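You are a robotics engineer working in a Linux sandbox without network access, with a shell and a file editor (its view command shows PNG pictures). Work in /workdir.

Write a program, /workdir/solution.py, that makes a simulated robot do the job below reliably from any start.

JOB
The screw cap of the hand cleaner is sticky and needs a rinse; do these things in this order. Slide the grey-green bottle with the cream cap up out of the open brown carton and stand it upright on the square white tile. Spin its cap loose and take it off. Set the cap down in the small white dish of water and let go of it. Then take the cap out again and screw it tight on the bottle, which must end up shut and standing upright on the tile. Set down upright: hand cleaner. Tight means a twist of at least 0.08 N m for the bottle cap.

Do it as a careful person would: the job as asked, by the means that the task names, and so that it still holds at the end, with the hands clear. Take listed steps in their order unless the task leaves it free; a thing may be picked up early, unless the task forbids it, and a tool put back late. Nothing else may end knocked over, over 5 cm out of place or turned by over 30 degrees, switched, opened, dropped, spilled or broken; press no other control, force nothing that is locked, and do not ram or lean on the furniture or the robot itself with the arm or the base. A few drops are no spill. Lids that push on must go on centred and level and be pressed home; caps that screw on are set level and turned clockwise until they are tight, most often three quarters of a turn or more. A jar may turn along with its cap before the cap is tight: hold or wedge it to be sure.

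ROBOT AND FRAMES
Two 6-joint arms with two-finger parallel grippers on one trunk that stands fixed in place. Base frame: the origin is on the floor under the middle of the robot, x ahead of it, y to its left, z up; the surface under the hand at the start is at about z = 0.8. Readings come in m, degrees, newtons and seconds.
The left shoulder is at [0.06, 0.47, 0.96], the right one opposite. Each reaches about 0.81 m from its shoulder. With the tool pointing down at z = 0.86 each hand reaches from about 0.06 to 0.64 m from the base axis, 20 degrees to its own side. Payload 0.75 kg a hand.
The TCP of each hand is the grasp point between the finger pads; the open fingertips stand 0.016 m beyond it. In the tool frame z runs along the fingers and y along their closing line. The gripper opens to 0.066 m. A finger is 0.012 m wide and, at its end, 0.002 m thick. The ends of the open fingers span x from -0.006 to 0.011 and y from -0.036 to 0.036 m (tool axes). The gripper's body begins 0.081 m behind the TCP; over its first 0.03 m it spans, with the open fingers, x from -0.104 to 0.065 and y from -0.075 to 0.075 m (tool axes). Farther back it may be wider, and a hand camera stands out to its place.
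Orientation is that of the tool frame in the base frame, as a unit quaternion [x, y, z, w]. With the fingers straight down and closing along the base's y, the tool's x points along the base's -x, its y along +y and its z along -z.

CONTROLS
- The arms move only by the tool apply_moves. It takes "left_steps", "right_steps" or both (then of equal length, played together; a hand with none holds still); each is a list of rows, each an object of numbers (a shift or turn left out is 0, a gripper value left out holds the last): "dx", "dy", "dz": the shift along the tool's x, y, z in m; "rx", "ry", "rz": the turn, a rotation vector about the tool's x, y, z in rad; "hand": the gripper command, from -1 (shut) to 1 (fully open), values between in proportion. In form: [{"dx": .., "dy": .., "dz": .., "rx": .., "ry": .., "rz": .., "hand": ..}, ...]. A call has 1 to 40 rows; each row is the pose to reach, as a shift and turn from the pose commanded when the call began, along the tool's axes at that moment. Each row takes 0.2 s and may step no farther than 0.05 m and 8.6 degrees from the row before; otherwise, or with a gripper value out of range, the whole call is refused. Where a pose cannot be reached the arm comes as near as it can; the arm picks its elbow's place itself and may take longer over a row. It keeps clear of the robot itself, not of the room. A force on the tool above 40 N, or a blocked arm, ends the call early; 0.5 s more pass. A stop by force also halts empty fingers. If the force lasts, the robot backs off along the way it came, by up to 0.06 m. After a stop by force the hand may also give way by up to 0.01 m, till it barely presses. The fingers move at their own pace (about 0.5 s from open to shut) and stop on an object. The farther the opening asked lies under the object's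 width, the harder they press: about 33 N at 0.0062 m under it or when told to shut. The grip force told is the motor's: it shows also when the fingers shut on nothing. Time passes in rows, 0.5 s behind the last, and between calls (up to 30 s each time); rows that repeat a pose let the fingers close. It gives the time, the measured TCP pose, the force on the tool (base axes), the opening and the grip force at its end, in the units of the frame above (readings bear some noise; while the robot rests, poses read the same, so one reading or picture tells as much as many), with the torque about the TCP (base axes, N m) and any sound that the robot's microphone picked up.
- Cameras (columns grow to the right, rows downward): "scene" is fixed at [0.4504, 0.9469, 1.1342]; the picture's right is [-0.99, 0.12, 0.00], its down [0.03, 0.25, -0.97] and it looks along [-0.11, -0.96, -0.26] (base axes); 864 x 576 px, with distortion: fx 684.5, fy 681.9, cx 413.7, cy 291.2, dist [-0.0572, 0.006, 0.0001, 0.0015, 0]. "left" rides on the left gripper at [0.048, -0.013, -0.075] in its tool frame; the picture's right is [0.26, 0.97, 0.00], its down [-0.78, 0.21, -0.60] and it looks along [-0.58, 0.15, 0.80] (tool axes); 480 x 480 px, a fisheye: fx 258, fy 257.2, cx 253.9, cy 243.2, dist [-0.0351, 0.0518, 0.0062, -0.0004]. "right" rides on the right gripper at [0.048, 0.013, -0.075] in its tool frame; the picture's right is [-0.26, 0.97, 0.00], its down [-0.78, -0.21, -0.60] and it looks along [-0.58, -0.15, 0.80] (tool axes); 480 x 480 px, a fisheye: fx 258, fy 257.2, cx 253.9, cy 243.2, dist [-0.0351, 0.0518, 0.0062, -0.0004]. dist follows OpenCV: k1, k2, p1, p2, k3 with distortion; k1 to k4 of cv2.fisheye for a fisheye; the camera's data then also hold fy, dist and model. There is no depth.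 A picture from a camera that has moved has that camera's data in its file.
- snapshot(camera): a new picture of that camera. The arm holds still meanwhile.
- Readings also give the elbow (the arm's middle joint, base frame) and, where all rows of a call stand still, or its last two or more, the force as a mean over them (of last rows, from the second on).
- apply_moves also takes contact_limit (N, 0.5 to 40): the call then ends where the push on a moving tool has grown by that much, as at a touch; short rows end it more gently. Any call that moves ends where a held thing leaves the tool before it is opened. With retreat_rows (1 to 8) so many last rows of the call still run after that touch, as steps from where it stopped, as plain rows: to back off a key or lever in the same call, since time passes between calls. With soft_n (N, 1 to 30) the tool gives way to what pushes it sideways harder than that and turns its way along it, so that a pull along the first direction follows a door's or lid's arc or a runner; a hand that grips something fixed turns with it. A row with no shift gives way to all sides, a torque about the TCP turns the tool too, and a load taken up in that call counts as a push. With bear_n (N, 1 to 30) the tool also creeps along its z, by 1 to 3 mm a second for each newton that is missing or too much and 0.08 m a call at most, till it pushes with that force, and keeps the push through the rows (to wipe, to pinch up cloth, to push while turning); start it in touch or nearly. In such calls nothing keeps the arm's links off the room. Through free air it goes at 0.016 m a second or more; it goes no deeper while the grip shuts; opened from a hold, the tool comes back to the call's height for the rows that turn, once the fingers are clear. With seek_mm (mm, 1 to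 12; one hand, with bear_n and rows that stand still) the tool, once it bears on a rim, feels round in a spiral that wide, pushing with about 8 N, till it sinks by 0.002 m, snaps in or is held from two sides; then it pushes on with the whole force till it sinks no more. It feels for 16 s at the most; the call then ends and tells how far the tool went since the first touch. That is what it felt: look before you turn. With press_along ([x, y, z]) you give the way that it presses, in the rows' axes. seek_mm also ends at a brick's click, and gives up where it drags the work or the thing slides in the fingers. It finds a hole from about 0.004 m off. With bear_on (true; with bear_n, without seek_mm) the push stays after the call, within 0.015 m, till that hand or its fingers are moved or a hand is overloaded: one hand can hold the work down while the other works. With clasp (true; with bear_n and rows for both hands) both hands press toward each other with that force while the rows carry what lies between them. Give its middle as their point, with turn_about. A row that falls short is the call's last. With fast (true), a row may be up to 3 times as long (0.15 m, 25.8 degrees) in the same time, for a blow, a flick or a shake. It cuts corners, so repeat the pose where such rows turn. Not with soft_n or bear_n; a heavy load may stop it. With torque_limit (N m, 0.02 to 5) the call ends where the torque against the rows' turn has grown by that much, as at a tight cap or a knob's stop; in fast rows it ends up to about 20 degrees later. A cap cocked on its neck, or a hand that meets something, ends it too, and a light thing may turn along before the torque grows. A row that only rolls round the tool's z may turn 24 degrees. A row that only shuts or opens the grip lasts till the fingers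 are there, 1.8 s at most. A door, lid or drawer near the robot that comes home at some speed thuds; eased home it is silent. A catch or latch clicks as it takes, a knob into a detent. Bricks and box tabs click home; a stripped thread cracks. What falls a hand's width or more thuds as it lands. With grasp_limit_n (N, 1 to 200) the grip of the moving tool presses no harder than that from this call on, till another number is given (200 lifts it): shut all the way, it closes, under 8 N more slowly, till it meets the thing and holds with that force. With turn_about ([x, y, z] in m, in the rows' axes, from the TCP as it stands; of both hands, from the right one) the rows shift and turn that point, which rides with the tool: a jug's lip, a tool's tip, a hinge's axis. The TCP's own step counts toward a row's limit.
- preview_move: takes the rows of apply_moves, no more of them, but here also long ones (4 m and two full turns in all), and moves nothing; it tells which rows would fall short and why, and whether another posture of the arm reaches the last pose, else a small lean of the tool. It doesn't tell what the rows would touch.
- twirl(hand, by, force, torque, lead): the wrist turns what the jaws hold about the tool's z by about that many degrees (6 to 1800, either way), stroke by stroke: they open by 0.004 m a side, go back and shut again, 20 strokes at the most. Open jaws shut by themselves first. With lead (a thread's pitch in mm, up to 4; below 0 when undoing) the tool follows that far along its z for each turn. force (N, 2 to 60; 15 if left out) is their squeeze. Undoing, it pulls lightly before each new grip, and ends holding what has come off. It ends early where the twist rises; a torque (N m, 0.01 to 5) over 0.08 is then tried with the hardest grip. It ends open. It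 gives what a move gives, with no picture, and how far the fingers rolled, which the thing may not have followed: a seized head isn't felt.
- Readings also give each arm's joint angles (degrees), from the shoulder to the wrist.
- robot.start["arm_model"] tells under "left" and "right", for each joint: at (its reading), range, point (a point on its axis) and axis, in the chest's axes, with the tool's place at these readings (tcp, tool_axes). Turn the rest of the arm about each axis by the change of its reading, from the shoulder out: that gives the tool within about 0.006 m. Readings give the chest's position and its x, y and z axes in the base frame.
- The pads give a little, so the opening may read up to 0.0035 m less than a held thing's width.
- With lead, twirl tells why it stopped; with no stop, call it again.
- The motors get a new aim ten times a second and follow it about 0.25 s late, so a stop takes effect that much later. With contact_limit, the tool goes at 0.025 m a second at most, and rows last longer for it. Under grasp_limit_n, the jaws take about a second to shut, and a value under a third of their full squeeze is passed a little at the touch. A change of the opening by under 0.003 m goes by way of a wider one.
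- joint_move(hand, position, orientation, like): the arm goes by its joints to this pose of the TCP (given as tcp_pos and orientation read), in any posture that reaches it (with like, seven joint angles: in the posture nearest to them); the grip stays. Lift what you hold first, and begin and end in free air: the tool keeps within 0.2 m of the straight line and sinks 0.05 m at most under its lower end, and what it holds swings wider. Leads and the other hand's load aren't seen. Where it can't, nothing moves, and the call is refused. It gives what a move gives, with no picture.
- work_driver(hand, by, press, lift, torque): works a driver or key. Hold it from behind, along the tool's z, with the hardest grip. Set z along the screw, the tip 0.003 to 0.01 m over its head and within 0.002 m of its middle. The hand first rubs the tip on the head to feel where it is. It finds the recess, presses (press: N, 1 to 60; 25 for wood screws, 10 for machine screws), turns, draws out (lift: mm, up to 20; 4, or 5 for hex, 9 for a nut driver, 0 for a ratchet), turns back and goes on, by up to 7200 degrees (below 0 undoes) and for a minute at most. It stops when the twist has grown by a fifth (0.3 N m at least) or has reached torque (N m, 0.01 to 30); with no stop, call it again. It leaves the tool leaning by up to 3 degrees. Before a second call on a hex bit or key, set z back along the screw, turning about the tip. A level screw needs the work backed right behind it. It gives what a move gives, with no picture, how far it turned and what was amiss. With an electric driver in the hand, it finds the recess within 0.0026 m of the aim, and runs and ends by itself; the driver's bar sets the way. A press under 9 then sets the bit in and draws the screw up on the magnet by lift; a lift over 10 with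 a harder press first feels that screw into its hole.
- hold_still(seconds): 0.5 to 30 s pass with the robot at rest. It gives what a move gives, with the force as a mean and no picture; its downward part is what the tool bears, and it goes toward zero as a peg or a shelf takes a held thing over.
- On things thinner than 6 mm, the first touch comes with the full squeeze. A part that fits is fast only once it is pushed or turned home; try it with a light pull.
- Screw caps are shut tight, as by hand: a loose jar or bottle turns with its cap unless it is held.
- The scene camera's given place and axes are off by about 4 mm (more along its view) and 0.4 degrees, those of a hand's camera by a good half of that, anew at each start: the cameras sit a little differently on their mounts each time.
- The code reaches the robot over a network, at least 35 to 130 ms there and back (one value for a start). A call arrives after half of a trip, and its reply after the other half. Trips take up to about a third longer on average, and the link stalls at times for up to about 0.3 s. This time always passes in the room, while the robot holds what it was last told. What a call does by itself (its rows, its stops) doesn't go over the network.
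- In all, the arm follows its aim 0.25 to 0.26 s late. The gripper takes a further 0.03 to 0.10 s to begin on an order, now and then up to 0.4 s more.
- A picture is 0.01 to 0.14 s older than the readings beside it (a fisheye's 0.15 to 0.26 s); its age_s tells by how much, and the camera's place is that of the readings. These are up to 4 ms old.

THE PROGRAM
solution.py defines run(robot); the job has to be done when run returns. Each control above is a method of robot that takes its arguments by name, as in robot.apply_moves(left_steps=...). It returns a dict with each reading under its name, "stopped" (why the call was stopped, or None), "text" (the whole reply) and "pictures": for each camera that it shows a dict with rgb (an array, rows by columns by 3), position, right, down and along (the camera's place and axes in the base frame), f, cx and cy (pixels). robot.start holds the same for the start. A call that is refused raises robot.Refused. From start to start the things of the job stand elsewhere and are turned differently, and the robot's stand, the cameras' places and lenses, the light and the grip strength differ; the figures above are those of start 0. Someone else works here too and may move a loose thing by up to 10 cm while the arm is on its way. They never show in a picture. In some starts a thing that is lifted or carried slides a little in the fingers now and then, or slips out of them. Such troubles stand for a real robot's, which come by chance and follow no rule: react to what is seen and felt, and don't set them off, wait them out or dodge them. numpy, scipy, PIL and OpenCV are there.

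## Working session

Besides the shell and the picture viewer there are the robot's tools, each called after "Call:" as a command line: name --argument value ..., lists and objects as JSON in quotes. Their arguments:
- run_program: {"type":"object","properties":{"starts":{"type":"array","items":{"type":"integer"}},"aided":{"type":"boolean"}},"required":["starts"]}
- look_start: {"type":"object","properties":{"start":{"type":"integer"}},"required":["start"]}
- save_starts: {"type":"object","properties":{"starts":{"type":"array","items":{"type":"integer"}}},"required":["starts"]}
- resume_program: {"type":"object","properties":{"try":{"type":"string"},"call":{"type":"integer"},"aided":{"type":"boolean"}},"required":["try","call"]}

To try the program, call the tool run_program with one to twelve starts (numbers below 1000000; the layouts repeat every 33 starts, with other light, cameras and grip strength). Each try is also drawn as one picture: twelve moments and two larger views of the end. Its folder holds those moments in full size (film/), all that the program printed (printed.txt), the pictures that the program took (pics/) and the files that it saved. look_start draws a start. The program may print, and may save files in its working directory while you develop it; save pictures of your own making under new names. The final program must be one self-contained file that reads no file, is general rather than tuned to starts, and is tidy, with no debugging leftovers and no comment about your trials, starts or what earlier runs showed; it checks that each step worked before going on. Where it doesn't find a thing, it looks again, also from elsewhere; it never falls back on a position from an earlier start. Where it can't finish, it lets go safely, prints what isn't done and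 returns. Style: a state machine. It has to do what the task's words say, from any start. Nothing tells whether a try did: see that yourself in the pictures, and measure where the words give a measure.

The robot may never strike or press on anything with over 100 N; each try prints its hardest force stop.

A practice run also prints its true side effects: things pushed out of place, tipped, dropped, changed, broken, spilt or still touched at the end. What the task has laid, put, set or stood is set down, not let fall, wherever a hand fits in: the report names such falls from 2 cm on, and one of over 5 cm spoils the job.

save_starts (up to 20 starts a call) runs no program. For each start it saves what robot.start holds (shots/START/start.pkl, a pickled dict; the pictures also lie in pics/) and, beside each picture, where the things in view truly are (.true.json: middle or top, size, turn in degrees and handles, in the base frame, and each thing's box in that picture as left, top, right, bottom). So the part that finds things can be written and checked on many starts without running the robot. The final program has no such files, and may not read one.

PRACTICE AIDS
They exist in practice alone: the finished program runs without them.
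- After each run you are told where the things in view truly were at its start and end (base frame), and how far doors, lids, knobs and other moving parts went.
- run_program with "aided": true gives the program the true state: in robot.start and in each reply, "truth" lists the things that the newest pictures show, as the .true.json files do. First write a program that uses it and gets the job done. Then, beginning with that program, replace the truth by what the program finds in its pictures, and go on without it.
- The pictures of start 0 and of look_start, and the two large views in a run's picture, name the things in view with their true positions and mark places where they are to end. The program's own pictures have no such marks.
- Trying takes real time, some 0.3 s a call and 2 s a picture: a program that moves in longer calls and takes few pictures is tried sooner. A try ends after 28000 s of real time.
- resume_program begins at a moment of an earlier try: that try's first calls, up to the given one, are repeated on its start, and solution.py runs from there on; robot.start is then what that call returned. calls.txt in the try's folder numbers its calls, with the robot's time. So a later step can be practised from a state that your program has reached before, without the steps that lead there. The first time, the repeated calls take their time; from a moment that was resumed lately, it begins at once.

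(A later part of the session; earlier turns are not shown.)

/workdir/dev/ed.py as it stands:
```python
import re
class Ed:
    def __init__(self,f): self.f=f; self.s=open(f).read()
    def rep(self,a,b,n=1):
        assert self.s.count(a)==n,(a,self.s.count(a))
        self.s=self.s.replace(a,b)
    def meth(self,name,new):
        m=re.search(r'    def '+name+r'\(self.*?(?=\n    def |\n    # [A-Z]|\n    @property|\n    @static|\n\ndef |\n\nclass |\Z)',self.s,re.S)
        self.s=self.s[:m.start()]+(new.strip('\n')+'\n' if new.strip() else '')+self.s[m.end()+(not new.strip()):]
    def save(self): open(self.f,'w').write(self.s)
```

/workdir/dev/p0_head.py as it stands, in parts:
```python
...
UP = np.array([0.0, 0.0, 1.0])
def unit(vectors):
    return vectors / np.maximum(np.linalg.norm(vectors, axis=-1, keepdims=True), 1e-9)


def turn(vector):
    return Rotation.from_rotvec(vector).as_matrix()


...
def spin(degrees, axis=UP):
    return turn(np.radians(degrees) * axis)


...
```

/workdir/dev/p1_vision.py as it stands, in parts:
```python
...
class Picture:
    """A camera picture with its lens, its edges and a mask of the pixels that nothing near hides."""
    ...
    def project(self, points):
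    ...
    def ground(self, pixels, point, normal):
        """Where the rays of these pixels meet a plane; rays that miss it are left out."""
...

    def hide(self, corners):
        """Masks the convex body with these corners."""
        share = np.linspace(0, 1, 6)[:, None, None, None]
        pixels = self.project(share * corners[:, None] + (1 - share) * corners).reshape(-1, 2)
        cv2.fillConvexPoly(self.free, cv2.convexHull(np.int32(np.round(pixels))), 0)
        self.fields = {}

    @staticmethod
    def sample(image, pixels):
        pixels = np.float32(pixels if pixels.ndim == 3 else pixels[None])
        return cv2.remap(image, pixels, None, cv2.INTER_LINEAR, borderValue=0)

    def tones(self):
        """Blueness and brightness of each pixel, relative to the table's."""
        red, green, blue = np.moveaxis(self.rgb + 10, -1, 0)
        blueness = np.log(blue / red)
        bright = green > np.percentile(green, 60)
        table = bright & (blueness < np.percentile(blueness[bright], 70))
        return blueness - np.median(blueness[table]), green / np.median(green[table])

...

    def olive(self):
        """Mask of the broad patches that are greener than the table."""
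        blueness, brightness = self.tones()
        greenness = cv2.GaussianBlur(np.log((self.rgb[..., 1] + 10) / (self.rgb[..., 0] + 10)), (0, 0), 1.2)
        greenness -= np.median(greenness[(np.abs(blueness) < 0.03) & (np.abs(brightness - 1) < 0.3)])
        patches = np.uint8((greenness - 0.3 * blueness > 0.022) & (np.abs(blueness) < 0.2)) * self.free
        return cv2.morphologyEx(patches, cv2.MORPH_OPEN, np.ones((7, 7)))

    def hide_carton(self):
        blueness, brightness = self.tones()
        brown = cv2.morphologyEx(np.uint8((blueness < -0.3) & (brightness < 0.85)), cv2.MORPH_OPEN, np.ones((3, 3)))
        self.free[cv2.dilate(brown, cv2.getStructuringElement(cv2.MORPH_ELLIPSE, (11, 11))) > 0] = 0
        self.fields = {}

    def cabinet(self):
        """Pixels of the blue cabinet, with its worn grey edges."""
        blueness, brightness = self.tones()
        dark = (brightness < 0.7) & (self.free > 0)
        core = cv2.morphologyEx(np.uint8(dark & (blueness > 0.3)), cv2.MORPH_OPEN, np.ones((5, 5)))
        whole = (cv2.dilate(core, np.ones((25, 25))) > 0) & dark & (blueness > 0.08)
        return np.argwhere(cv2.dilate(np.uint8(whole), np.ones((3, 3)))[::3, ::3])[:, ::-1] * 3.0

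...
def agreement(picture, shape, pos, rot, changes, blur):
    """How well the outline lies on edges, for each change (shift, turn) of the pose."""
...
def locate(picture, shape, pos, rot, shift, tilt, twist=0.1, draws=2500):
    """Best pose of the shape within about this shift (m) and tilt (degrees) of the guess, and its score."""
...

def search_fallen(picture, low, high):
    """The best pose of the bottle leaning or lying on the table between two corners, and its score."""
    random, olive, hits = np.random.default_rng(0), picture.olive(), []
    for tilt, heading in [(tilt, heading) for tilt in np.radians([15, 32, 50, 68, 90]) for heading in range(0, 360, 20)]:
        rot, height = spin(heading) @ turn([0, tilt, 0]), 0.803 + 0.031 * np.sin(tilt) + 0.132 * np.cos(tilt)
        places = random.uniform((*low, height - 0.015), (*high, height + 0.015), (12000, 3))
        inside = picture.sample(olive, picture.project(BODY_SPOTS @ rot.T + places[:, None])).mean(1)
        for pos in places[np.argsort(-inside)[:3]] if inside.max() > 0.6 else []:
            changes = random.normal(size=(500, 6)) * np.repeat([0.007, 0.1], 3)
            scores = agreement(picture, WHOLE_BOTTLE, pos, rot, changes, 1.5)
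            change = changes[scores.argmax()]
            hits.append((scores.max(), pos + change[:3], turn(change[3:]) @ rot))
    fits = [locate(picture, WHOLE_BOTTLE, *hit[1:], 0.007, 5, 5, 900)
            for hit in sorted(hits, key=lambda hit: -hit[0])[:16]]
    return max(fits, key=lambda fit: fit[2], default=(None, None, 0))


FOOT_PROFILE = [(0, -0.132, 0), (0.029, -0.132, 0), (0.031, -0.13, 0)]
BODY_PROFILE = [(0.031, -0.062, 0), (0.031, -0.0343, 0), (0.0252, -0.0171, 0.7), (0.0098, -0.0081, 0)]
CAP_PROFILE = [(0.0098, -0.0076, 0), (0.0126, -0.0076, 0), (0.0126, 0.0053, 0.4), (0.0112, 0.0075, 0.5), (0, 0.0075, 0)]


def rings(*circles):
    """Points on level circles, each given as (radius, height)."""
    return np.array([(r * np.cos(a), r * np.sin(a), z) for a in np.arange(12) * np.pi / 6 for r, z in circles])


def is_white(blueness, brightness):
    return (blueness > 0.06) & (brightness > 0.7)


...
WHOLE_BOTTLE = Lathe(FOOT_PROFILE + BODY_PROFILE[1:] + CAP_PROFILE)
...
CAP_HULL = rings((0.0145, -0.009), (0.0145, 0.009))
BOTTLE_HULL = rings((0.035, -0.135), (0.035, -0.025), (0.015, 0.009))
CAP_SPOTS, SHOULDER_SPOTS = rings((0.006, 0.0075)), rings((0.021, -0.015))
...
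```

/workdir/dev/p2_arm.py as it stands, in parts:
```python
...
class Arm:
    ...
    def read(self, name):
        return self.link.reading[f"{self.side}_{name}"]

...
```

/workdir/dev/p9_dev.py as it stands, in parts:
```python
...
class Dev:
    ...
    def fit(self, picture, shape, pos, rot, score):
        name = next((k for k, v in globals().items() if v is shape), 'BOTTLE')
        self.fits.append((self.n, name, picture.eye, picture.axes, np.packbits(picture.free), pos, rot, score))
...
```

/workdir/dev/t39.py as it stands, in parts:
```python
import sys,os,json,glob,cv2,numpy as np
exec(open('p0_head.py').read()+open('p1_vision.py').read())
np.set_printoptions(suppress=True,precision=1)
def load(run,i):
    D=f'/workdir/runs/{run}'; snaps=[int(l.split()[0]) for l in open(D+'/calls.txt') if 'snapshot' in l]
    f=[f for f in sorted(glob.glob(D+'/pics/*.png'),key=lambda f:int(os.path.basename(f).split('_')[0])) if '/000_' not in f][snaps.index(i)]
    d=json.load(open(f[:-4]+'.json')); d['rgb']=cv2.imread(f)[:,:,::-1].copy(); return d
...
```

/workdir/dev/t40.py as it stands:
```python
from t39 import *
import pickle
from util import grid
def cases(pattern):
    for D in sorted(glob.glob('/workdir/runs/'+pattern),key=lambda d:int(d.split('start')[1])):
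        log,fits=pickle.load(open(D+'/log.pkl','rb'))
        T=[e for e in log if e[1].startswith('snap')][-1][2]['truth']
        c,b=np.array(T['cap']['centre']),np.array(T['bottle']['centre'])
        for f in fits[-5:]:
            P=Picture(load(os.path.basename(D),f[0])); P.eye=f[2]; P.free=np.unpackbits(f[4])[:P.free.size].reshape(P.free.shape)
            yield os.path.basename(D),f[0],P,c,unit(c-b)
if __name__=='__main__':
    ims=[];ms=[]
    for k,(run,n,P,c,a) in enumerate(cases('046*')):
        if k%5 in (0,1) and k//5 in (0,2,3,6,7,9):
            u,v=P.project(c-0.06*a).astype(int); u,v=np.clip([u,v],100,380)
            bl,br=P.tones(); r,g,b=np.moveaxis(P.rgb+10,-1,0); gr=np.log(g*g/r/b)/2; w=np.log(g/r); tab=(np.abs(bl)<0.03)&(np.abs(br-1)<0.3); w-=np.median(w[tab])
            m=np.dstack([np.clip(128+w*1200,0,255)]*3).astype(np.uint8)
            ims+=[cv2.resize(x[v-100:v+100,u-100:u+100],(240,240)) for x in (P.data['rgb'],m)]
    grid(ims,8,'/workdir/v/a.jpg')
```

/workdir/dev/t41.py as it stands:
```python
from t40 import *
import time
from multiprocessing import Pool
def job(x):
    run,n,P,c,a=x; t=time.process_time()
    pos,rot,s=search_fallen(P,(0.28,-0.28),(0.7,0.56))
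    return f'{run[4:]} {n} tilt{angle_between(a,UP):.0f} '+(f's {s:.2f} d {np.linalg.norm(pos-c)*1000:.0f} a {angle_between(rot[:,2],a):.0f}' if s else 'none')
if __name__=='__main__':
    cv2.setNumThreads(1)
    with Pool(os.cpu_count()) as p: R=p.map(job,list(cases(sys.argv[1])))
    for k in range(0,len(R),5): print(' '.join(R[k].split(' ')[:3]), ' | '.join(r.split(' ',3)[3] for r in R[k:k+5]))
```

Call:
run_program --starts '[2,3,4,7,8,9]' --aided true

```text
start 2: the program ran to its end; ended at 319 s after 126 calls; force stops 0; side effects: cleaner bottle tipped; cleaner bottle/cap was dropped, not set down; picture: runs/047_start2/film.png
truly, at the start (base frame, m): hand cleaner bottle middle [0.495, -0.112, 0.869], turned 66.0 degrees; baking tile top [0.397, 0.109, 0.805], turned -142.0 degrees; bottle cap middle [0.495, -0.112, 0.936], turned 66.0 degrees; mixing dish top [0.458, 0.288, 0.804], turned -109.0 degrees; baking tile middle [0.397, 0.109, 0.803], turned -142.0 degrees; mixing dish middle [0.458, 0.288, 0.813], turned -109.0 degrees; open carton middle [0.5, -0.12, 0.842], turned 90.0 degrees
truly, at the end (base frame, m): hand cleaner bottle middle [0.542, 0.017, 0.831], turned 110.0 degrees; baking tile top [0.397, 0.109, 0.805], turned -142.0 degrees; bottle cap middle [0.605, 0.04, 0.831], turned 110.0 degrees; mixing dish top [0.458, 0.288, 0.804], turned -109.0 degrees; top left small parts cabinet drawer middle [0.65, 0.38, 1.048], slid to 0.0 (shut 0.0, open 0.125); top second small parts cabinet drawer middle [0.65, 0.477, 1.048], slid to 0.0 (shut 0.0, open 0.125); mixing dish middle [0.458, 0.288, 0.813], turned -109.0 degrees; second left small parts cabinet drawer middle [0.65, 0.38, 0.975], slid to 0.0 (shut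 0.0, open 0.125); marbled clay charm middle [0.649, 0.38, 0.96], turned 180.0 degrees; second second small parts cabinet drawer middle [0.65, 0.477, 0.975], slid to 0.0 (shut 0.0, open 0.125); marbled clay charm middle [0.649, 0.477, 0.96], turned -170.0 degrees; open carton middle [0.5, -0.12, 0.842], turned 90.0 degrees; third left small parts cabinet drawer middle [0.65, 0.38, 0.902], slid to 0.0 (shut 0.0, open 0.125); top third small parts cabinet drawer middle [0.65, 0.574, 1.048], slid to 0.0 (shut 0.0, open 0.125); marbled clay charm middle [0.649, 0.38, 0.887], turned 140.0 degrees; baking tile middle [0.397, 0.109, 0.803], turned -142.0 degrees
truly, parts that move: top left small parts cabinet drawer slides from 0 (shut) to 125 (open) mm: 0 at the start, 0 to 0 on the way, 0 at the end; top second small parts cabinet drawer slides from 0 (shut) to 125 (open) mm: 0 at the start, 0 to 0 on the way, 0 at the end; second left small parts cabinet drawer slides from 0 (shut) to 125 (open) mm: 0 at the start, 0 to 0 on the way, 0 at the end; second second small parts cabinet drawer slides from 0 (shut) to 125 (open) mm: 0 at the start, 0 to 0 on the way, 0 at the end; third left small parts cabinet drawer slides from 0 (shut) to 125 (open) mm: 0 at the start, 0 to 0 on the way, 0 at the end; top third small parts cabinet drawer slides from 0 (shut) to 125 (open) mm: 0 at the start, 0 to 0 on the way, 0 at the end; third second small parts cabinet drawer slides from 0 (shut) to 125 (open) mm: 0 at the start, 0 to 0 on the way, 0 at the end
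Setback: the bottle is not where it was.
Setback: the bottle is not where it was.
Setback: the bottle is not where it was.
Setback: the bottle is not where it was.
Setback: the bottle is not where it was.
Setback: the bottle is not where it was.
Setback: the bottle does not come to stand on the tile.
Not done: standing the bottle on the tile, rinsing the cap.

start 3: the program ran to its end; ended at 245 s after 111 calls; force stops 0; side effects: none; picture: runs/047_start3/film.png
truly, at the start (base frame, m): hand cleaner bottle middle [0.495, -0.012, 0.869], turned 66.0 degrees; baking tile top [0.386, 0.167, 0.805], turned -9.0 degrees; bottle cap middle [0.495, -0.012, 0.936], turned 66.0 degrees; mixing dish top [0.435, 0.325, 0.804], turned -29.0 degrees; open carton middle [0.5, -0.02, 0.842], turned 90.0 degrees; baking tile middle [0.386, 0.167, 0.803], turned -9.0 degrees; mixing dish middle [0.435, 0.325, 0.813], turned -29.0 degrees; clay mould pack middle [0.724, -0.142, 0.824], turned -43.0 degrees
truly, at the end (base frame, m): hand cleaner bottle middle [0.387, 0.16, 0.871], turned -59.0 degrees; baking tile top [0.386, 0.167, 0.805], turned -9.0 degrees; bottle cap middle [0.387, 0.16, 0.938], turned -59.0 degrees; mixing dish top [0.435, 0.325, 0.804], turned -29.0 degrees; mixing dish middle [0.435, 0.325, 0.813], turned -29.0 degrees; baking tile middle [0.386, 0.167, 0.803], turned -9.0 degrees; open carton middle [0.505, -0.034, 0.842], turned 93.0 degrees
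Setback: the bottle is not where it was.
Not done: rinsing the cap.

start 4: the program ran to its end; ended at 275 s after 114 calls; force stops 0; side effects: cleaner bottle/cap was dropped, not set down; picture: runs/047_start4/film.png
truly, at the start (base frame, m): hand cleaner bottle middle [0.495, -0.112, 0.869], turned 66.0 degrees; baking tile top [0.487, 0.075, 0.805], turned 12.0 degrees; bottle cap middle [0.495, -0.112, 0.936], turned 66.0 degrees; mixing dish top [0.46, 0.246, 0.804], turned 79.0 degrees; open carton middle [0.5, -0.12, 0.842], turned 90.0 degrees; baking tile middle [0.487, 0.075, 0.803], turned 12.0 degrees; mixing dish middle [0.46, 0.246, 0.813], turned 79.0 degrees; top left small parts cabinet drawer middle [0.65, 0.38, 1.048], slid to 0.0 (shut 0.0, open 0.125); second left small parts cabinet drawer middle [0.65, 0.38, 0.975], slid to 0.0 (shut 0.0, open 0.125); marbled clay charm middle [0.649, 0.38, 0.96], turned 180.0 degrees; clay mould pack middle [0.724, -0.242, 0.824], turned -43.0 degrees; third left small parts cabinet drawer middle [0.65, 0.38, 0.902], slid to 0.0 (shut 0.0, open 0.125); melamine board middle [0.692, -0.363, 0.802], turned 89.0 degrees
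truly, at the end (base frame, m): hand cleaner bottle middle [0.505, -0.025, 0.871], turned 65.0 degrees; baking tile top [0.487, 0.075, 0.805], turned 12.0 degrees; bottle cap middle [0.527, -0.045, 0.931], turned 65.0 degrees; mixing dish top [0.46, 0.246, 0.804], turned 79.0 degrees; top left small parts cabinet drawer middle [0.65, 0.38, 1.048], slid to 0.0 (shut 0.0, open 0.125); second left small parts cabinet drawer middle [0.65, 0.38, 0.975], slid to 0.0 (shut 0.0, open 0.125); mixing dish middle [0.46, 0.246, 0.813], turned 79.0 degrees; marbled clay charm middle [0.649, 0.38, 0.96], turned 180.0 degrees; open carton middle [0.503, -0.132, 0.842], turned 89.0 degrees; third left small parts cabinet drawer middle [0.65, 0.38, 0.902], slid to 0.0 (shut 0.0, open 0.125)
truly, parts that move: top left small parts cabinet drawer slides from 0 (shut) to 125 (open) mm: 0 at the start, 0 to 0 on the way, 0 at the end; second left small parts cabinet drawer slides from 0 (shut) to 125 (open) mm: 0 at the start, 0 to 0 on the way, 0 at the end; third left small parts cabinet drawer slides from 0 (shut) to 125 (open) mm: 0 at the start, 0 to 0 on the way, 0 at the end
Setback: the bottle is not where it was.
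Setback: lost sight of what the hand works on.
Setback: the bottle is not where it was.
Setback: the bottle is not where it was.
Setback: the bottle is not where it was.
Setback: the bottle is not where it was.
Setback: the bottle does not come to stand on the tile.
Not done: standing the bottle on the tile, rinsing the cap.

start 7: the program ran to its end; ended at 269 s after 132 calls; force stops 0; side effects: none; picture: runs/047_start7/film.png
truly, at the start (base frame, m): hand cleaner bottle middle [0.495, -0.062, 0.869], turned 66.0 degrees; baking tile top [0.424, 0.121, 0.805], turned -22.0 degrees; bottle cap middle [0.495, -0.062, 0.936], turned 66.0 degrees; mixing dish top [0.422, 0.394, 0.804], turned 99.0 degrees; open carton middle [0.5, -0.07, 0.842], turned 90.0 degrees; baking tile middle [0.424, 0.121, 0.803], turned -22.0 degrees; mixing dish middle [0.422, 0.394, 0.813], turned 99.0 degrees
truly, at the end (base frame, m): hand cleaner bottle middle [0.422, 0.119, 0.871], turned 148.0 degrees; baking tile top [0.424, 0.121, 0.805], turned -22.0 degrees; bottle cap middle [0.422, 0.119, 0.938], turned 148.0 degrees; mixing dish top [0.422, 0.394, 0.804], turned 99.0 degrees; top left small parts cabinet drawer middle [0.65, 0.43, 1.048], slid to 0.0 (shut 0.0, open 0.125); mixing dish middle [0.422, 0.394, 0.813], turned 99.0 degrees; second left small parts cabinet drawer middle [0.65, 0.43, 0.975], slid to 0.0 (shut 0.0, open 0.125); marbled clay charm middle [0.649, 0.43, 0.96], turned 180.0 degrees; open carton middle [0.498, -0.055, 0.842], turned 92.0 degrees; baking tile middle [0.424, 0.121, 0.803], turned -22.0 degrees
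truly, parts that move: top left small parts cabinet drawer slides from 0 (shut) to 125 (open) mm: 0 at the start, 0 to 0 on the way, 0 at the end; second left small parts cabinet drawer slides from 0 (shut) to 125 (open) mm: 0 at the start, 0 to 0 on the way, 0 at the end
Setback: the bottle slipped out of the fingers.
Not done: rinsing the cap.

start 8: the program ran to its end; ended at 530 s after 209 calls; force stops 0; side effects: none; picture: runs/047_start8/film.png
truly, at the start (base frame, m): hand cleaner bottle middle [0.495, -0.062, 0.869], turned 66.0 degrees; baking tile top [0.516, 0.119, 0.805], turned -112.0 degrees; bottle cap middle [0.495, -0.062, 0.936], turned 66.0 degrees; mixing dish top [0.531, 0.298, 0.804], turned 104.0 degrees; open carton middle [0.5, -0.07, 0.842], turned 90.0 degrees; baking tile middle [0.516, 0.119, 0.803], turned -112.0 degrees; mixing dish middle [0.531, 0.298, 0.813], turned 104.0 degrees
truly, at the end (base frame, m): hand cleaner bottle middle [0.503, 0.144, 0.871], turned 158.0 degrees; baking tile top [0.516, 0.119, 0.805], turned -112.0 degrees; bottle cap middle [0.503, 0.144, 0.938], turned 158.0 degrees; mixing dish top [0.531, 0.298, 0.804], turned 104.0 degrees; top left small parts cabinet drawer middle [0.65, 0.43, 1.048], slid to 0.0 (shut 0.0, open 0.125); second left small parts cabinet drawer middle [0.65, 0.43, 0.975], slid to 0.0 (shut 0.0, open 0.125); open carton middle [0.493, -0.081, 0.842], turned 95.0 degrees; mixing dish middle [0.531, 0.298, 0.813], turned 104.0 degrees; third left small parts cabinet drawer middle [0.65, 0.43, 0.902], slid to 0.0 (shut 0.0, open 0.125)
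truly, parts that move: top left small parts cabinet drawer slides from 0 (shut) to 125 (open) mm: 0 at the start, 0 to 0 on the way, 0 at the end; second left small parts cabinet drawer slides from 0 (shut) to 125 (open) mm: 0 at the start, 0 to 0 on the way, 0 at the end; third left small parts cabinet drawer slides from 0 (shut) to 125 (open) mm: 0 at the start, 0 to 0 on the way, 0 at the end; bottom left small parts cabinet drawer slides from 0 (shut) to 125 (open) mm: 0 at the start, 0 to 0 on the way, 0 at the end; bottom second small parts cabinet drawer slides from 0 (shut) to 125 (open) mm: 0 at the start, 0 to 0 on the way, 0 at the end
Setback: the bottle is not where it was.
Setback: lost sight of what the hand works on.
Setback: the bottle is not where it was.
Setback: lost sight of what the hand works on.
Not done: rinsing the cap.

start 9: the program ran to its end; ended at 611 s after 198 calls; force stops 0; side effects: cleaner bottle tipped; picture: runs/047_start9/film.png
truly, at the start (base frame, m): hand cleaner bottle middle [0.495, -0.062, 0.869], turned 66.0 degrees; baking tile top [0.41, 0.145, 0.805], turned 89.0 degrees; bottle cap middle [0.495, -0.062, 0.936], turned 66.0 degrees; mixing dish top [0.405, 0.319, 0.804], turned -160.0 degrees; baking tile middle [0.41, 0.145, 0.803], turned 89.0 degrees; mixing dish middle [0.405, 0.319, 0.813], turned -160.0 degrees; open carton middle [0.5, -0.07, 0.842], turned 90.0 degrees
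truly, at the end (base frame, m): hand cleaner bottle middle [0.506, 0.013, 0.831], turned 73.0 degrees; baking tile top [0.41, 0.145, 0.805], turned 89.0 degrees; bottle cap middle [0.57, -0.006, 0.831], turned 73.0 degrees; mixing dish top [0.405, 0.319, 0.804], turned -160.0 degrees; mixing dish middle [0.405, 0.319, 0.813], turned -160.0 degrees; open carton middle [0.503, -0.11, 0.842], turned 84.0 degrees; baking tile middle [0.41, 0.145, 0.803], turned 89.0 degrees
Setback: lost sight of what the hand works on.
Setback: lost sight of what the hand works on.
Setback: lost sight of what the hand works on.
Setback: lost sight of what the hand works on.
Setback: lost sight of what the hand works on.
Setback: lost sight of what the hand works on.
Setback: the bottle does not stand upright.
Not done: standing the bottle on the tile, rinsing the cap.
```

```bash
cd /workdir/runs; for s in 2 4; do echo "--- $s"; sed -n '/DROP/,$p' 047_start$s/out.txt | grep -v "scan WHOLE_BODY\|scan TILE\|  down\|== recover" | cut -c1-190 | head -26; done
```

```text
--- 2
[21] DROP 0.44
[23]   !! heard: thud, thud
[24] == survey right 55.3
[33]   off tile 143.34 [  97.2 -106.8    0. ] true 162 [145. -92.]
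[33] AGAIN the bottle does not come to stand on the tile
[33] == pick_bottle left 84.7
[36]   scan BOTTLE 0.4 [ 563 -121  927] tilt [ 2.2 -4.5] hand [-18.9 -74.  251. ] B[542  17 831] y110 t90 C[605  40 831] y110 t90
[36] SETBACK the bottle is not where it was 
[38] B[542  17 831] y110 t90 C[605  40 831] y110 t90
[39] == survey left 94.1
[48]   off tile 145.92 [ 102.8 -105.5    0. ] true 162 [145. -92.]
[48] AGAIN the bottle does not come to stand on the tile
[48] == pick_bottle left 124.9
[51]   scan BOTTLE 0.37 [ 556 -118  929] tilt [ 6.7 -0.1] hand [-15.6 -70.2 250.7] B[542  17 831] y110 t90 C[605  40 831] y110 t90
[51] SETBACK the bottle is not where it was 
[53] B[542  17 831] y110 t90 C[605  40 831] y110 t90
[54] == survey left 134.8
[63]   off tile 145.6 [ 102.1 -105.7    0. ] true 162 [145. -92.]
[63] AGAIN the bottle does not come to stand on the tile
[63] == pick_bottle right 165.3
[66]   scan BOTTLE 0.38 [565 103 960] tilt [-3.3 -4.3] hand [-44.1  73.9 251.3] B[542  17 831] y110 t90 C[605  40 831] y110 t90
[66] SETBACK the bottle is not where it was 
[68] B[542  17 831] y110 t90 C[605  40 831] y110 t90
[69] == survey right 173.4
[78]   off tile 147.24 [ 107.5 -103.5    0. ] true 162 [145. -92.]
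[78] AGAIN the bottle does not come to stand on the tile
--- 4
[23] DROP 0.56
[25]   !! heard: thud
[26] == survey right 47.1
[28]   !!MOVED carton [0.5, -0.12, 0.842] [0.503, -0.132, 0.842]
[32]   off tile 100.58 [   5.5 -101.6    0. ] true 102 [  18. -100.]
[32] AGAIN the bottle does not come to stand on the tile
[32] == pick_bottle left 70.1
[35]   scan BOTTLE 0.51 [511 -43 941] tilt [ 3.1 -5.7] hand [  5.1 -46.8 188.3] B[505 -25 871] y65 t26 C[527 -45 931] y65 t26
[35] SETBACK the bottle is not where it was 
[37] B[505 -25 871] y65 t26 C[527 -45 931] y65 t26
[38] == survey left 79.2
[44]   off tile 101.52 [   6.2 -102.5    0. ] true 102 [  18. -100.]
[44] AGAIN the bottle does not come to stand on the tile
[44] == pick_bottle left 103.1
[47]   scan BOTTLE 0.52 [512 -42 941] tilt [ 3.3 -5. ] hand [  8.6 -45.1 193.6] B[505 -25 871] y65 t26 C[527 -45 931] y65 t26
[50]   see BOTTLE 0.41 [502 -52 940] tilt [ 3.8 -4.9] hand [ 14.5 -11.3  68.9] B[505 -25 871] y65 t26 C[527 -45 931] y65 t26
[50] SETBACK lost sight of what the hand works on 
[52] B[505 -25 871] y65 t26 C[527 -45 931] y65 t26
[56] == survey left 124.4
[62]   off tile 99.05 [   5.2 -100.1    0. ] true 102 [  18. -100.]
[62] AGAIN the bottle does not come to stand on the tile
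[62] == pick_bottle left 147.2
[65]   scan BOTTLE 0.5 [511 -40 942] tilt [ 3.6 -4.5] hand [  1.4 -47.4 193.7] B[505 -25 871] y65 t26 C[527 -45 931] y65 t26
[65] SETBACK the bottle is not where it was 
[67] B[505 -25 871] y65 t26 C[527 -45 931] y65 t26
[68] == survey left 156.4
```

```bash
cd /workdir/runs; for s in 3 9; do echo "--- $s"; sed -n '/== right_bottle/,$p' 047_start$s/out.txt | grep -v "scan WHOLE_BODY\|scan TILE\|  down\|== recover" | cut -c1-190 | head -30; done
```

```text
--- 3
[41] == right_bottle left 94.2
[44]   far [363.9 228.9 821.2] [-59.1  80.6  -3.1] 0.75 B[385 170 837] y35 t90 C[347 225 837] y35 t90
[46]   near WHOLE_BOTTLE 0.78 [357 223 833] tilt [-75.3 -51.8] hand [ 63.3   6.3 186.2] B[385 170 837] y35 t90 C[347 225 837] y35 t90
[46] [-56.6  82.4  -2.4]
[46]   swing left (120, 70, np.float64(0.1426425073482374))
[46]   swing right (70, 90, np.float64(0.4207406565284294))
[46]   swing left (120, 70, np.float64(0.1426425073482374))
[50]   see WHOLE_BOTTLE 0.79 [351 218 837] tilt [-75.9 -51.8] hand [ 7.   8.  95.5] B[385 170 837] y35 t90 C[347 225 837] y35 t90
[50]   swing left (120, 70, np.float64(0.14974149181731894))
[53]   see WHOLE_BOTTLE 0.79 [348 217 838] tilt [-76.4 -51.8] hand [ 7.9  1.5 46. ] B[385 170 837] y35 t90 C[347 225 837] y35 t90
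[56]   see WHOLE_BOTTLE 0.73 [347 218 838] tilt [-76.  -51.3] hand [ 2.9 -0.7 22.5] B[385 170 837] y35 t90 C[347 225 837] y35 t90
[59]   see WHOLE_BOTTLE 0.73 [346 217 838] tilt [-76.  -51.3] hand [4.1 1.  8.1] B[385 170 837] y35 t90 C[347 225 837] y35 t90
[62]    peek swing [349 222] [-34  53] 71 44.0 43.0
[62] B[383 169 855] y44 t71 C[349 222 877] y43 t71 [-0.2  2.2 -4.1] [42.4, 11.0, 0.0, 111.4, -3.5, 54.0, 165.8] 0.02
[64]    peek swing [371 212] [-20  47] 50 47.0 46.0
[64] B[391 165 869] y47 t50 C[371 212 912] y46 t50 [-1.2  0.3 -5.5] [44.2, 22.8, 0.0, 87.3, -8.5, 83.5, 159.9] 0.02
[66]    peek swing [413 192] [ 0 37] 33 31.0 31.0
[66] B[413 155 878] y31 t33 C[413 192 934] y31 t33 [ 0.1 -1.4 -8.1] [48.6, 38.8, 0.0, 60.8, -23.1, 105.4, 139.3] 0.02
[68]    peek swing [446 149] [14 14] 17 -5.0 -5.0
[68] B[432 135 880] y-5 t17 C[446 149 944] y-5 t17 [ 0.6 -2.4 -7.4] [58.2, 41.3, 0.0, 62.1, -48.4, 95.7, 112.7] 0.02
[70]    peek swing [432 124] [-3  1] 3 -69.0 -69.0
[70] B[435 123 892] y-69 t3 C[432 124 958] y-69 t3 [0.2 1.7 4.7] [60.9, 15.1, 0.0, 117.8, -106.0, 44.7, 131.3] 0.02
[78] == survey left 187.8
[80]   scan BOTTLE 0.72 [436 118 937] tilt [-2.4 -1.1] hand [-109.   -52.7  296.6] B[438 121 871] y-69 t0 C[438 121 938] y-69 t0
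[80]   off tile 68.06 [ 62.3 -48.2   0. ] true 59 [ 52. -46.]
[80] == pick_bottle left 191.2
[83]   scan BOTTLE 0.85 [444 113 943] tilt [ 0.1 -2.4] hand [ 10.6   0.1 183. ] B[438 121 871] y-69 t0 C[438 121 938] y-69 t0
[86]   see BOTTLE 0.84 [437 112 941] tilt [ 0.  -1.8] hand [15.3 -4.2 68.4] B[438 121 871] y-69 t0 C[438 121 938] y-69 t0
[89]   see BOTTLE 0.81 [435 111 940] tilt [-0.  -1.5] hand [ 6.7 -2.2 23. ] B[438 121 871] y-69 t0 C[438 121 938] y-69 t0
[91]   see BOTTLE 0.79 [434 112 940] tilt [-0.  -1.6] hand [4.2 0.3 8.1] B[438 121 871] y-69 t0 C[438 121 938] y-69 t0
--- 9
[33] == right_bottle left 80.7
[36]   far [572.9  -1.9 834.8] [ 95.8 -28.8   0.2] 0.71 B[506  13 831] y73 t90 C[570  -6 831] y73 t90
[38]   near WHOLE_BOTTLE 0.66 [569 -23 845] tilt [25.4 83.9] hand [-79.6  13.5 224.8] B[506  13 831] y73 t90 C[570  -6 831] y73 t90
[38] [ 95.6 -29.    4.1]
[38]   swing left (290, 90, np.float64(0.45849212504702574))
[38]   swing right (30, 90, np.float64(0.07386249368037681))
[39]   swing right (30, 90, np.float64(0.07386249368037681))
[43]   see WHOLE_BOTTLE 0.36 [588 -37 846] tilt [18.4 68. ] hand [-19.4   7.7  82.1] B[506  13 831] y73 t90 C[570  -6 831] y73 t90
[43] SETBACK lost sight of what the hand works on 
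[45] B[506  13 831] y73 t90 C[570  -6 831] y73 t90
[48] == survey right 141.2
[60] AGAIN the bottle does not stand upright
[60] == right_bottle right 176.7
[63]   far [571.7   2.  836.3] [ 95.5 -29.7  -0.3] 0.71 B[506  13 831] y73 t90 C[570  -6 831] y73 t90
[65]   near WHOLE_BOTTLE 0.64 [569 -23 845] tilt [25.2 83.6] hand [-82.6  10.7 230.4] B[506  13 831] y73 t90 C[570  -6 831] y73 t90
[65] [ 95.6 -28.9   4.7]
[65]   swing left (290, 90, np.float64(0.4566103437240636))
[65]   swing right (30, 90, np.float64(0.07372027629271621))
[66]   swing right (30, 90, np.float64(0.07372027629271621))
[70]   see WHOLE_BOTTLE 0.37 [596 -38 841] tilt [19.8 70.5] hand [-25.2  -4.6  93.9] B[506  13 831] y73 t90 C[570  -6 831] y73 t90
[70] SETBACK lost sight of what the hand works on 
[72] B[506  13 831] y73 t90 C[570  -6 831] y73 t90
[75] == survey right 234.1
[87] AGAIN the bottle does not stand upright
[87] == right_bottle right 268.6
[90]   far [571.7   2.  836.4] [ 95.5 -29.6  -0.3] 0.71 B[506  13 831] y73 t90 C[570  -6 831] y73 t90
[92]   near WHOLE_BOTTLE 0.67 [569 -23 844] tilt [26.5 84.9] hand [-81.8  10.5 228.5] B[506  13 831] y73 t90 C[570  -6 831] y73 t90
[92] [ 95.4 -29.8   1.8]
[92]   swing left (290, 90, np.float64(0.47748805252091353))
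[92]   swing right (30, 90, np.float64(0.07516888952374119))
```

```bash
cd /workdir/runs; for s in 7 8; do echo "--- $s"; sed -n '/== right_bottle/,$p' 047_start$s/out.txt | grep -v "scan WHOLE_BODY\|scan TILE\|  down\|== recover\|peek\|swing" | cut -c1-165 | sed 's/ B\[[^]]*\] y[-0-9]* t[0-9]*//' | head -32; done; grep MOVED 047_start3/out.txt
```

```text
--- 7
[37] == right_bottle right 81.0
[40]   far [ 411.1 -178.8  830.5] [-26.6 -95.1 -15.6] 0.58 C[ 485 -138  899] y53 t58
[42]   near WHOLE_BOTTLE 0.54 [ 490 -141  894] tilt [57.6 -1.3] hand [-47.2 -61.4 170.7] C[ 485 -138  899] y53 t58
[42] [ -1.9 -84.4  53.5]
[47]   see WHOLE_BOTTLE 0.6 [ 487 -137  898] tilt [58.3 -1. ] hand [ 9.6  1.  94.8] C[ 485 -138  899] y53 t58
[50]   see WHOLE_BOTTLE 0.63 [ 486 -136  898] tilt [58.5 -0.5] hand [ 6.4  1.2 46.3] C[ 485 -138  899] y53 t58
[53]   see WHOLE_BOTTLE 0.63 [ 486 -136  898] tilt [58.5 -0.4] hand [ 4.8 -0.1 23.2] C[ 485 -138  899] y53 t58
[56]   see WHOLE_BOTTLE 0.68 [ 486 -136  898] tilt [58.4 -0.5] hand [ 6.6 -1.9  8.1] C[ 485 -138  899] y53 t58
[59] C[ 484 -119  913] y57 t48 [-0.6  0.3 -1.4] [46.0, 22.8, 0.0, 93.0, -33.7, 36.6, 124.6] 0.02
[61] C[ 490 -100  928] y66 t35 [ 1.6 -1.5 -0.4] [49.4, 28.5, 0.0, 79.7, -34.9, 51.9, 114.4] 0.02
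[63] C[496 -76 936] y77 t24 [ 0.4 -1.5 -0.5] [52.3, 34.7, 0.0, 68.0, -37.4, 61.0, 101.7] 0.02
[65] C[496 -46 939] y95 t11 [-1.1  1.6 -0.8] [55.0, 37.6, 0.0, 64.3, -42.4, 59.3, 85.7] 0.02
[67]   !!MOVED carton [0.501, -0.064, 0.842] [0.5, -0.057, 0.842]
[67] C[484 -21 936] y122 t1 [-1.5  4.6 -1.3] [55.8, 32.1, 0.0, 77.9, -50.4, 38.8, 71.9] 0.02
[73] == survey right 158.8
[75]   scan BOTTLE 0.74 [490 -34 928] tilt [-0.4  1. ] hand [ -65.  -101.5  322.3] C[483 -27 936] y124 t0
[75]   off tile 117.79 [  51.9 -151.6    0. ] true 115 [  59. -148.]
[75] == pick_bottle left 161.4
[78]   scan BOTTLE 0.84 [480 -34 940] tilt [ 0.5 -0.5] hand [ 21.1  -6.  159.9] C[483 -27 936] y124 t0
[81]   see BOTTLE 0.8 [478 -33 939] tilt [ 0.3 -0.6] hand [14.  -0.5 69.9] C[483 -27 936] y124 t0
[84]   see BOTTLE 0.78 [478 -33 938] tilt [ 0.2 -0.6] hand [ 5.5  0.9 23.5] C[483 -27 936] y124 t0
[89]   see BOTTLE 0.79 [477 -33 938] tilt [ 0.2 -0.7] hand [ 6.5 -0.4  9.4] C[483 -27 936] y124 t0
[90] == lift_bottle left 193.2
[91]   lift 0.0 [-1.2  1.3 32.7] 516.3
[91] SETBACK the bottle slipped out of the fingers 
[93] C[481 -25 936] y133 t0
[97] == survey left 203.3
[99]   scan BOTTLE 0.75 [485 -34 931] tilt [-0.8  1. ] hand [-229.8 -111.8  380.5] C[481 -25 936] y133 t0
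[99]   off tile 117.92 [  46.  -146.1    0. ] true 114 [  57. -146.]
[99] == pick_bottle left 206.6
[102]   scan BOTTLE 0.87 [477 -32 940] tilt [ 0.2 -1. ] hand [ 30.1  -1.9 167.5] C[481 -25 936] y133 t0
[105]   see BOTTLE 0.8 [476 -31 939] tilt [ 0.3 -0.6] hand [11.4 -1.4 69.9] C[481 -25 936] y133 t0
--- 8
[40] == right_bottle left 88.6
[43]   far [ 392.9 -163.   833.4] [-23.8 -96.4 -11.4] 0.56 C[ 495 -159  899] y52 t57
[45]   near WHOLE_BOTTLE 0.44 [ 500 -166  898] tilt [55.5 -2.1] hand [ -35.3 -115.4  156.6] C[ 495 -159  899] y52 t57
[45] [ -3.1 -82.4  56.6]
[45] SETBACK the bottle is not where it was 
[47] C[ 495 -159  899] y52 t57
[48] == survey right 121.6
[60] AGAIN the bottle does not stand upright
[60] == right_bottle right 154.3
[63]   far [ 405.3 -161.9  840.7] [-22.4 -96.9 -10. ] 0.58 C[ 495 -159  899] y52 t57
[65]   near WHOLE_BOTTLE 0.57 [536 -38 861] tilt [-93.1  64.3] hand [-127.2  -44.8  232.1] C[ 495 -159  899] y52 t57
[65] [ 52.2  75.7 -39.3]
[68]   !! left hand out of reach, approached as far as the arm can: row 13 (row 13: the arm can't take that pose from this posture; short by 0.005 m and 2.0 degrees)
[69]   !! left hand out of reach, approached as far as the arm can: row 6 (row 6: joint 4 at its end (1 is at the shoulder); short by 0.012 m and 1.0 degrees)
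[70]   !! left hand out of reach, approached as far as the arm can: row 2 (row 2: joint 4 at its end (1 is at the shoulder); short by 0.012 m and 1.0 degrees)
[71]   see WHOLE_BOTTLE 0.31 [518 -28 856] tilt [-86.5  63.7] hand [-5.6 38.1 99.4] C[ 495 -159  899] y52 t57
[71] SETBACK lost sight of what the hand works on 
[73] C[ 495 -159  899] y52 t57
[76] == survey left 204.1
[89] AGAIN the bottle does not stand upright
[89] == right_bottle left 242.5
[92]   far [ 391.1 -163.2  832.5] [-23.5 -96.6 -11.2] 0.56 C[ 495 -159  899] y52 t57
[94]   near WHOLE_BOTTLE 0.42 [505 -13 842] tilt [-103.8  -21.5] hand [-121.5  -14.7  257.9] C[ 495 -159  899] y52 t57
[94] [-19.5  94.1 -27.6]
[94] SETBACK the bottle is not where it was 
[96] C[ 495 -159  899] y52 t57
[97] == survey right 272.2
[109] AGAIN the bottle does not stand upright
[109] == right_bottle right 306.3
[112]   far [ 406.4 -161.5  841.6] [-23.8 -96.6 -10.5] 0.58 C[ 495 -159  899] y52 t57
[114]   near WHOLE_BOTTLE 0.56 [537 -36 861] tilt [-93.2  63.7] hand [-127.1  -40.8  235.2] C[ 495 -159  899] y52 t57
[114] [ 52.   76.1 -38.9]
[23]   !!MOVED carton [0.5, -0.02, 0.842] [0.505, -0.034, 0.842]
```

```bash
cd /workdir/dev; python - <<'E'
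from ed import Ed
import re
e=Ed('p1_vision.py')
e.meth('hide','''    def cover(self, corners):
        """Mask of the convex body with these corners."""
        share = np.linspace(0, 1, 6)[:, None, None, None]
        pixels = self.project(share * corners[:, None] + (1 - share) * corners).reshape(-1, 2)
        return cv2.fillConvexPoly(np.zeros_like(self.free), cv2.convexHull(np.int32(np.round(pixels))), 1)

    def hide(self, mask):
        self.free[mask > 0] = 0
        self.fields = {}
''') if False else None
s=open('p1_vision.py').read()
a=s.index('    def hide(self, corners):'); b=s.index('    @staticmethod')
s=s[:a]+'''    def cover(self, corners):
        """Mask of the convex body with these corners."""
        share = np.linspace(0, 1, 6)[:, None, None, None]
        pixels = self.project(share * corners[:, None] + (1 - share) * corners).reshape(-1, 2)
        return cv2.fillConvexPoly(np.zeros_like(self.free), cv2.convexHull(np.int32(np.round(pixels))), 1)

    def hide(self, corners):
        self.free[self.cover(corners) > 0] = 0
        self.fields = {}

'''+s[b:]
a=s.index('    def olive(self):'); b=s.index('    def cabinet(self):')
s=s[:a]+'''    def olive(self):
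        """Mask of the broad patches that are greener than the table."""
        blueness, brightness = self.tones()
        greenness = cv2.GaussianBlur(np.log((self.rgb[..., 1] + 10) / (self.rgb[..., 0] + 10)), (0, 0), 1.2)
        greenness -= np.median(greenness[(np.abs(blueness) < 0.03) & (np.abs(brightness - 1) < 0.3)])
        patches = np.uint8((greenness - 0.3 * blueness > 0.022) & (np.abs(blueness) < 0.2)) * self.free
        return cv2.morphologyEx(patches, cv2.MORPH_OPEN, np.ones((7, 7)))

    def carton(self):
        blueness, brightness = self.tones()
        return cv2.morphologyEx(np.uint8((blueness < -0.3) & (brightness < 0.85)), cv2.MORPH_OPEN, np.ones((3, 3)))

    def hide_carton(self):
        self.free[cv2.dilate(self.carton(), cv2.getStructuringElement(cv2.MORPH_ELLIPSE, (11, 11))) > 0] = 0
        self.fields = {}

'''+s[b:]
a=s.index('def search_fallen'); b=s.index('FOOT_PROFILE = ')
s=s[:a]+'''def search_fallen(picture, low, high):
    """The best pose of the bottle leaning or lying between two corners, scored by its edges and its green patch."""
    random, olive, shown, hits = np.random.default_rng(0), picture.olive(), picture.free > picture.carton(), []
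    _, labels, stats, middles = cv2.connectedComponentsWithStats(olive)
    for label in np.argsort(-stats[1:, cv2.CC_STAT_AREA]) + 1:
        middle = picture.ground(middles[label:label + 1], 0.85 * UP, UP)[:, :2]
        if len(middle) and np.all((low < middle) & (middle < high)):
            break
    else:
        return None, None, 0
    patch = labels == label

    def rated(pos, rot, score):
        body = picture.cover(BODY_HULL @ rot.T + pos) & shown
        return pos, rot, (score + (body & patch).sum() / (body | patch).sum()) / 2

    for tilt in np.radians([15, 32, 50, 68, 90]):
        height = 0.803 + 0.031 * np.sin(tilt) + 0.065 * np.cos(tilt)
        for rot in (spin(heading) @ turn([0, tilt, 0]) for heading in range(0, 360, 20)):
            pos = picture.ground(middles[label:label + 1], height * UP, UP)[0] + 0.067 * rot[:, 2]
            changes = random.normal(size=(1500, 6)) * np.repeat([0.01, 0.1], 3)
            changes[:, :3] += 0.067 * np.cross(changes[:, 3:], rot[:, 2])
            scores = agreement(picture, WHOLE_BOTTLE, pos, rot, changes, 1.5)
            hits += [rated(pos + changes[k, :3], turn(changes[k, 3:]) @ rot, scores[k]) for k in np.argsort(scores)[-4:]]
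    fits = [rated(*locate(picture, WHOLE_BOTTLE, pos, rot, 0.005, 4, 4, 600))
            for pos, rot, _ in sorted(hits, key=lambda hit: -hit[2])[:20]]
    return max(fits, key=lambda fit: fit[2])


'''+s[b:]
s=re.sub(r'BODY_SPOTS = .*\n','',s)
s=s.replace("BOTTLE_HULL = ","BODY_HULL = rings((0.031, -0.131), (0.031, -0.034), (0.025, -0.017))\nBOTTLE_HULL = ")
open('p1_vision.py','w').write(s)
E
cat > t43.py <<'E'
from t40 import *
import time,re
from multiprocessing import Pool
def near(pattern):
    for D in sorted(glob.glob('/workdir/runs/'+pattern)):
        log,fits=pickle.load(open(D+'/log.pkl','rb')); seen=set(); L={e[0]:e for e in log}
        for n in map(int,re.findall(r'\[(\d+)\]   near',open(D+'/out.txt').read())):
            f=[f for f in fits if f[0]==n][0]; T=L[n][2]['truth']; key=tuple((f[2]*30).round())
            if key in seen: continue
            seen.add(key); c,b=np.array(T['cap']['centre']),np.array(T['bottle']['centre'])
            P=Picture(load(os.path.basename(D),n)); P.eye=f[2]; P.free=np.unpackbits(f[4])[:P.free.size].reshape(P.free.shape)
            yield os.path.basename(D),n,P,c,unit(c-b)
from t41 import job
if __name__=='__main__':
    cv2.setNumThreads(1)
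    with Pool(2) as p: print('\n'.join(p.map(job,list(near(sys.argv[1])))))
E
export OMP_NUM_THREADS=1; time python t41.py '046*'; python t43.py '047*'
```

```text
start0 24 tilt90 s 0.85 d 12 a 1 | s 0.76 d 174 a 156 | s 0.85 d 14 a 2 | s 0.76 d 23 a 5 | s 0.78 d 12 a 2
start1 22 tilt90 s 0.85 d 14 a 3 | s 0.76 d 13 a 5 | s 0.82 d 14 a 5 | s 0.77 d 16 a 3 | s 0.75 d 19 a 1
start2 22 tilt90 s 0.76 d 185 a 176 | s 0.67 d 19 a 13 | s 0.54 d 113 a 1 | s 0.79 d 17 a 7 | s 0.73 d 157 a 173
start3 25 tilt90 s 0.84 d 31 a 3 | s 0.79 d 22 a 11 | s 0.82 d 22 a 2 | s 0.84 d 12 a 2 | s 0.76 d 186 a 180
start4 24 tilt10 s 0.75 d 52 a 10 | s 0.65 d 30 a 6 | s 0.73 d 32 a 3 | s 0.64 d 39 a 5 | s 0.80 d 5 a 4
start5 26 tilt0 s 0.19 d 214 a 75 | s 0.49 d 240 a 93 | s 0.71 d 94 a 32 | s 0.52 d 374 a 103 | s 0.60 d 158 a 6
start6 28 tilt93 s 0.89 d 14 a 5 | s 0.70 d 25 a 8 | s 0.90 d 15 a 5 | s 0.74 d 31 a 10 | s 0.79 d 8 a 1
start7 25 tilt58 s 0.45 d 556 a 65 | s 0.64 d 11 a 1 | s 0.73 d 112 a 40 | s 0.67 d 12 a 2 | s 0.73 d 113 a 43
start8 26 tilt58 s 0.68 d 83 a 53 | s 0.68 d 26 a 2 | s 0.76 d 93 a 46 | s 0.74 d 25 a 3 | s 0.65 d 39 a 3
start9 26 tilt94 s 0.87 d 48 a 7 | s 0.76 d 172 a 154 | s 0.86 d 37 a 5 | s 0.75 d 21 a 2 | s 0.85 d 5 a 1
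start3 46 tilt90 s 0.86 d 13 a 2
start7 42 tilt58 s 0.66 d 11 a 1
start8 45 tilt57 s 0.66 d 132 a 85
start8 94 tilt57 s 0.67 d 132 a 84
start8 143 tilt57 s 0.75 d 7 a 3
start9 38 tilt90 s 0.79 d 21 a 1
start9 119 tilt90 s 0.81 d 21 a 2
real	2m18.117s
user	3m50.450s
sys	0m17.317s
```

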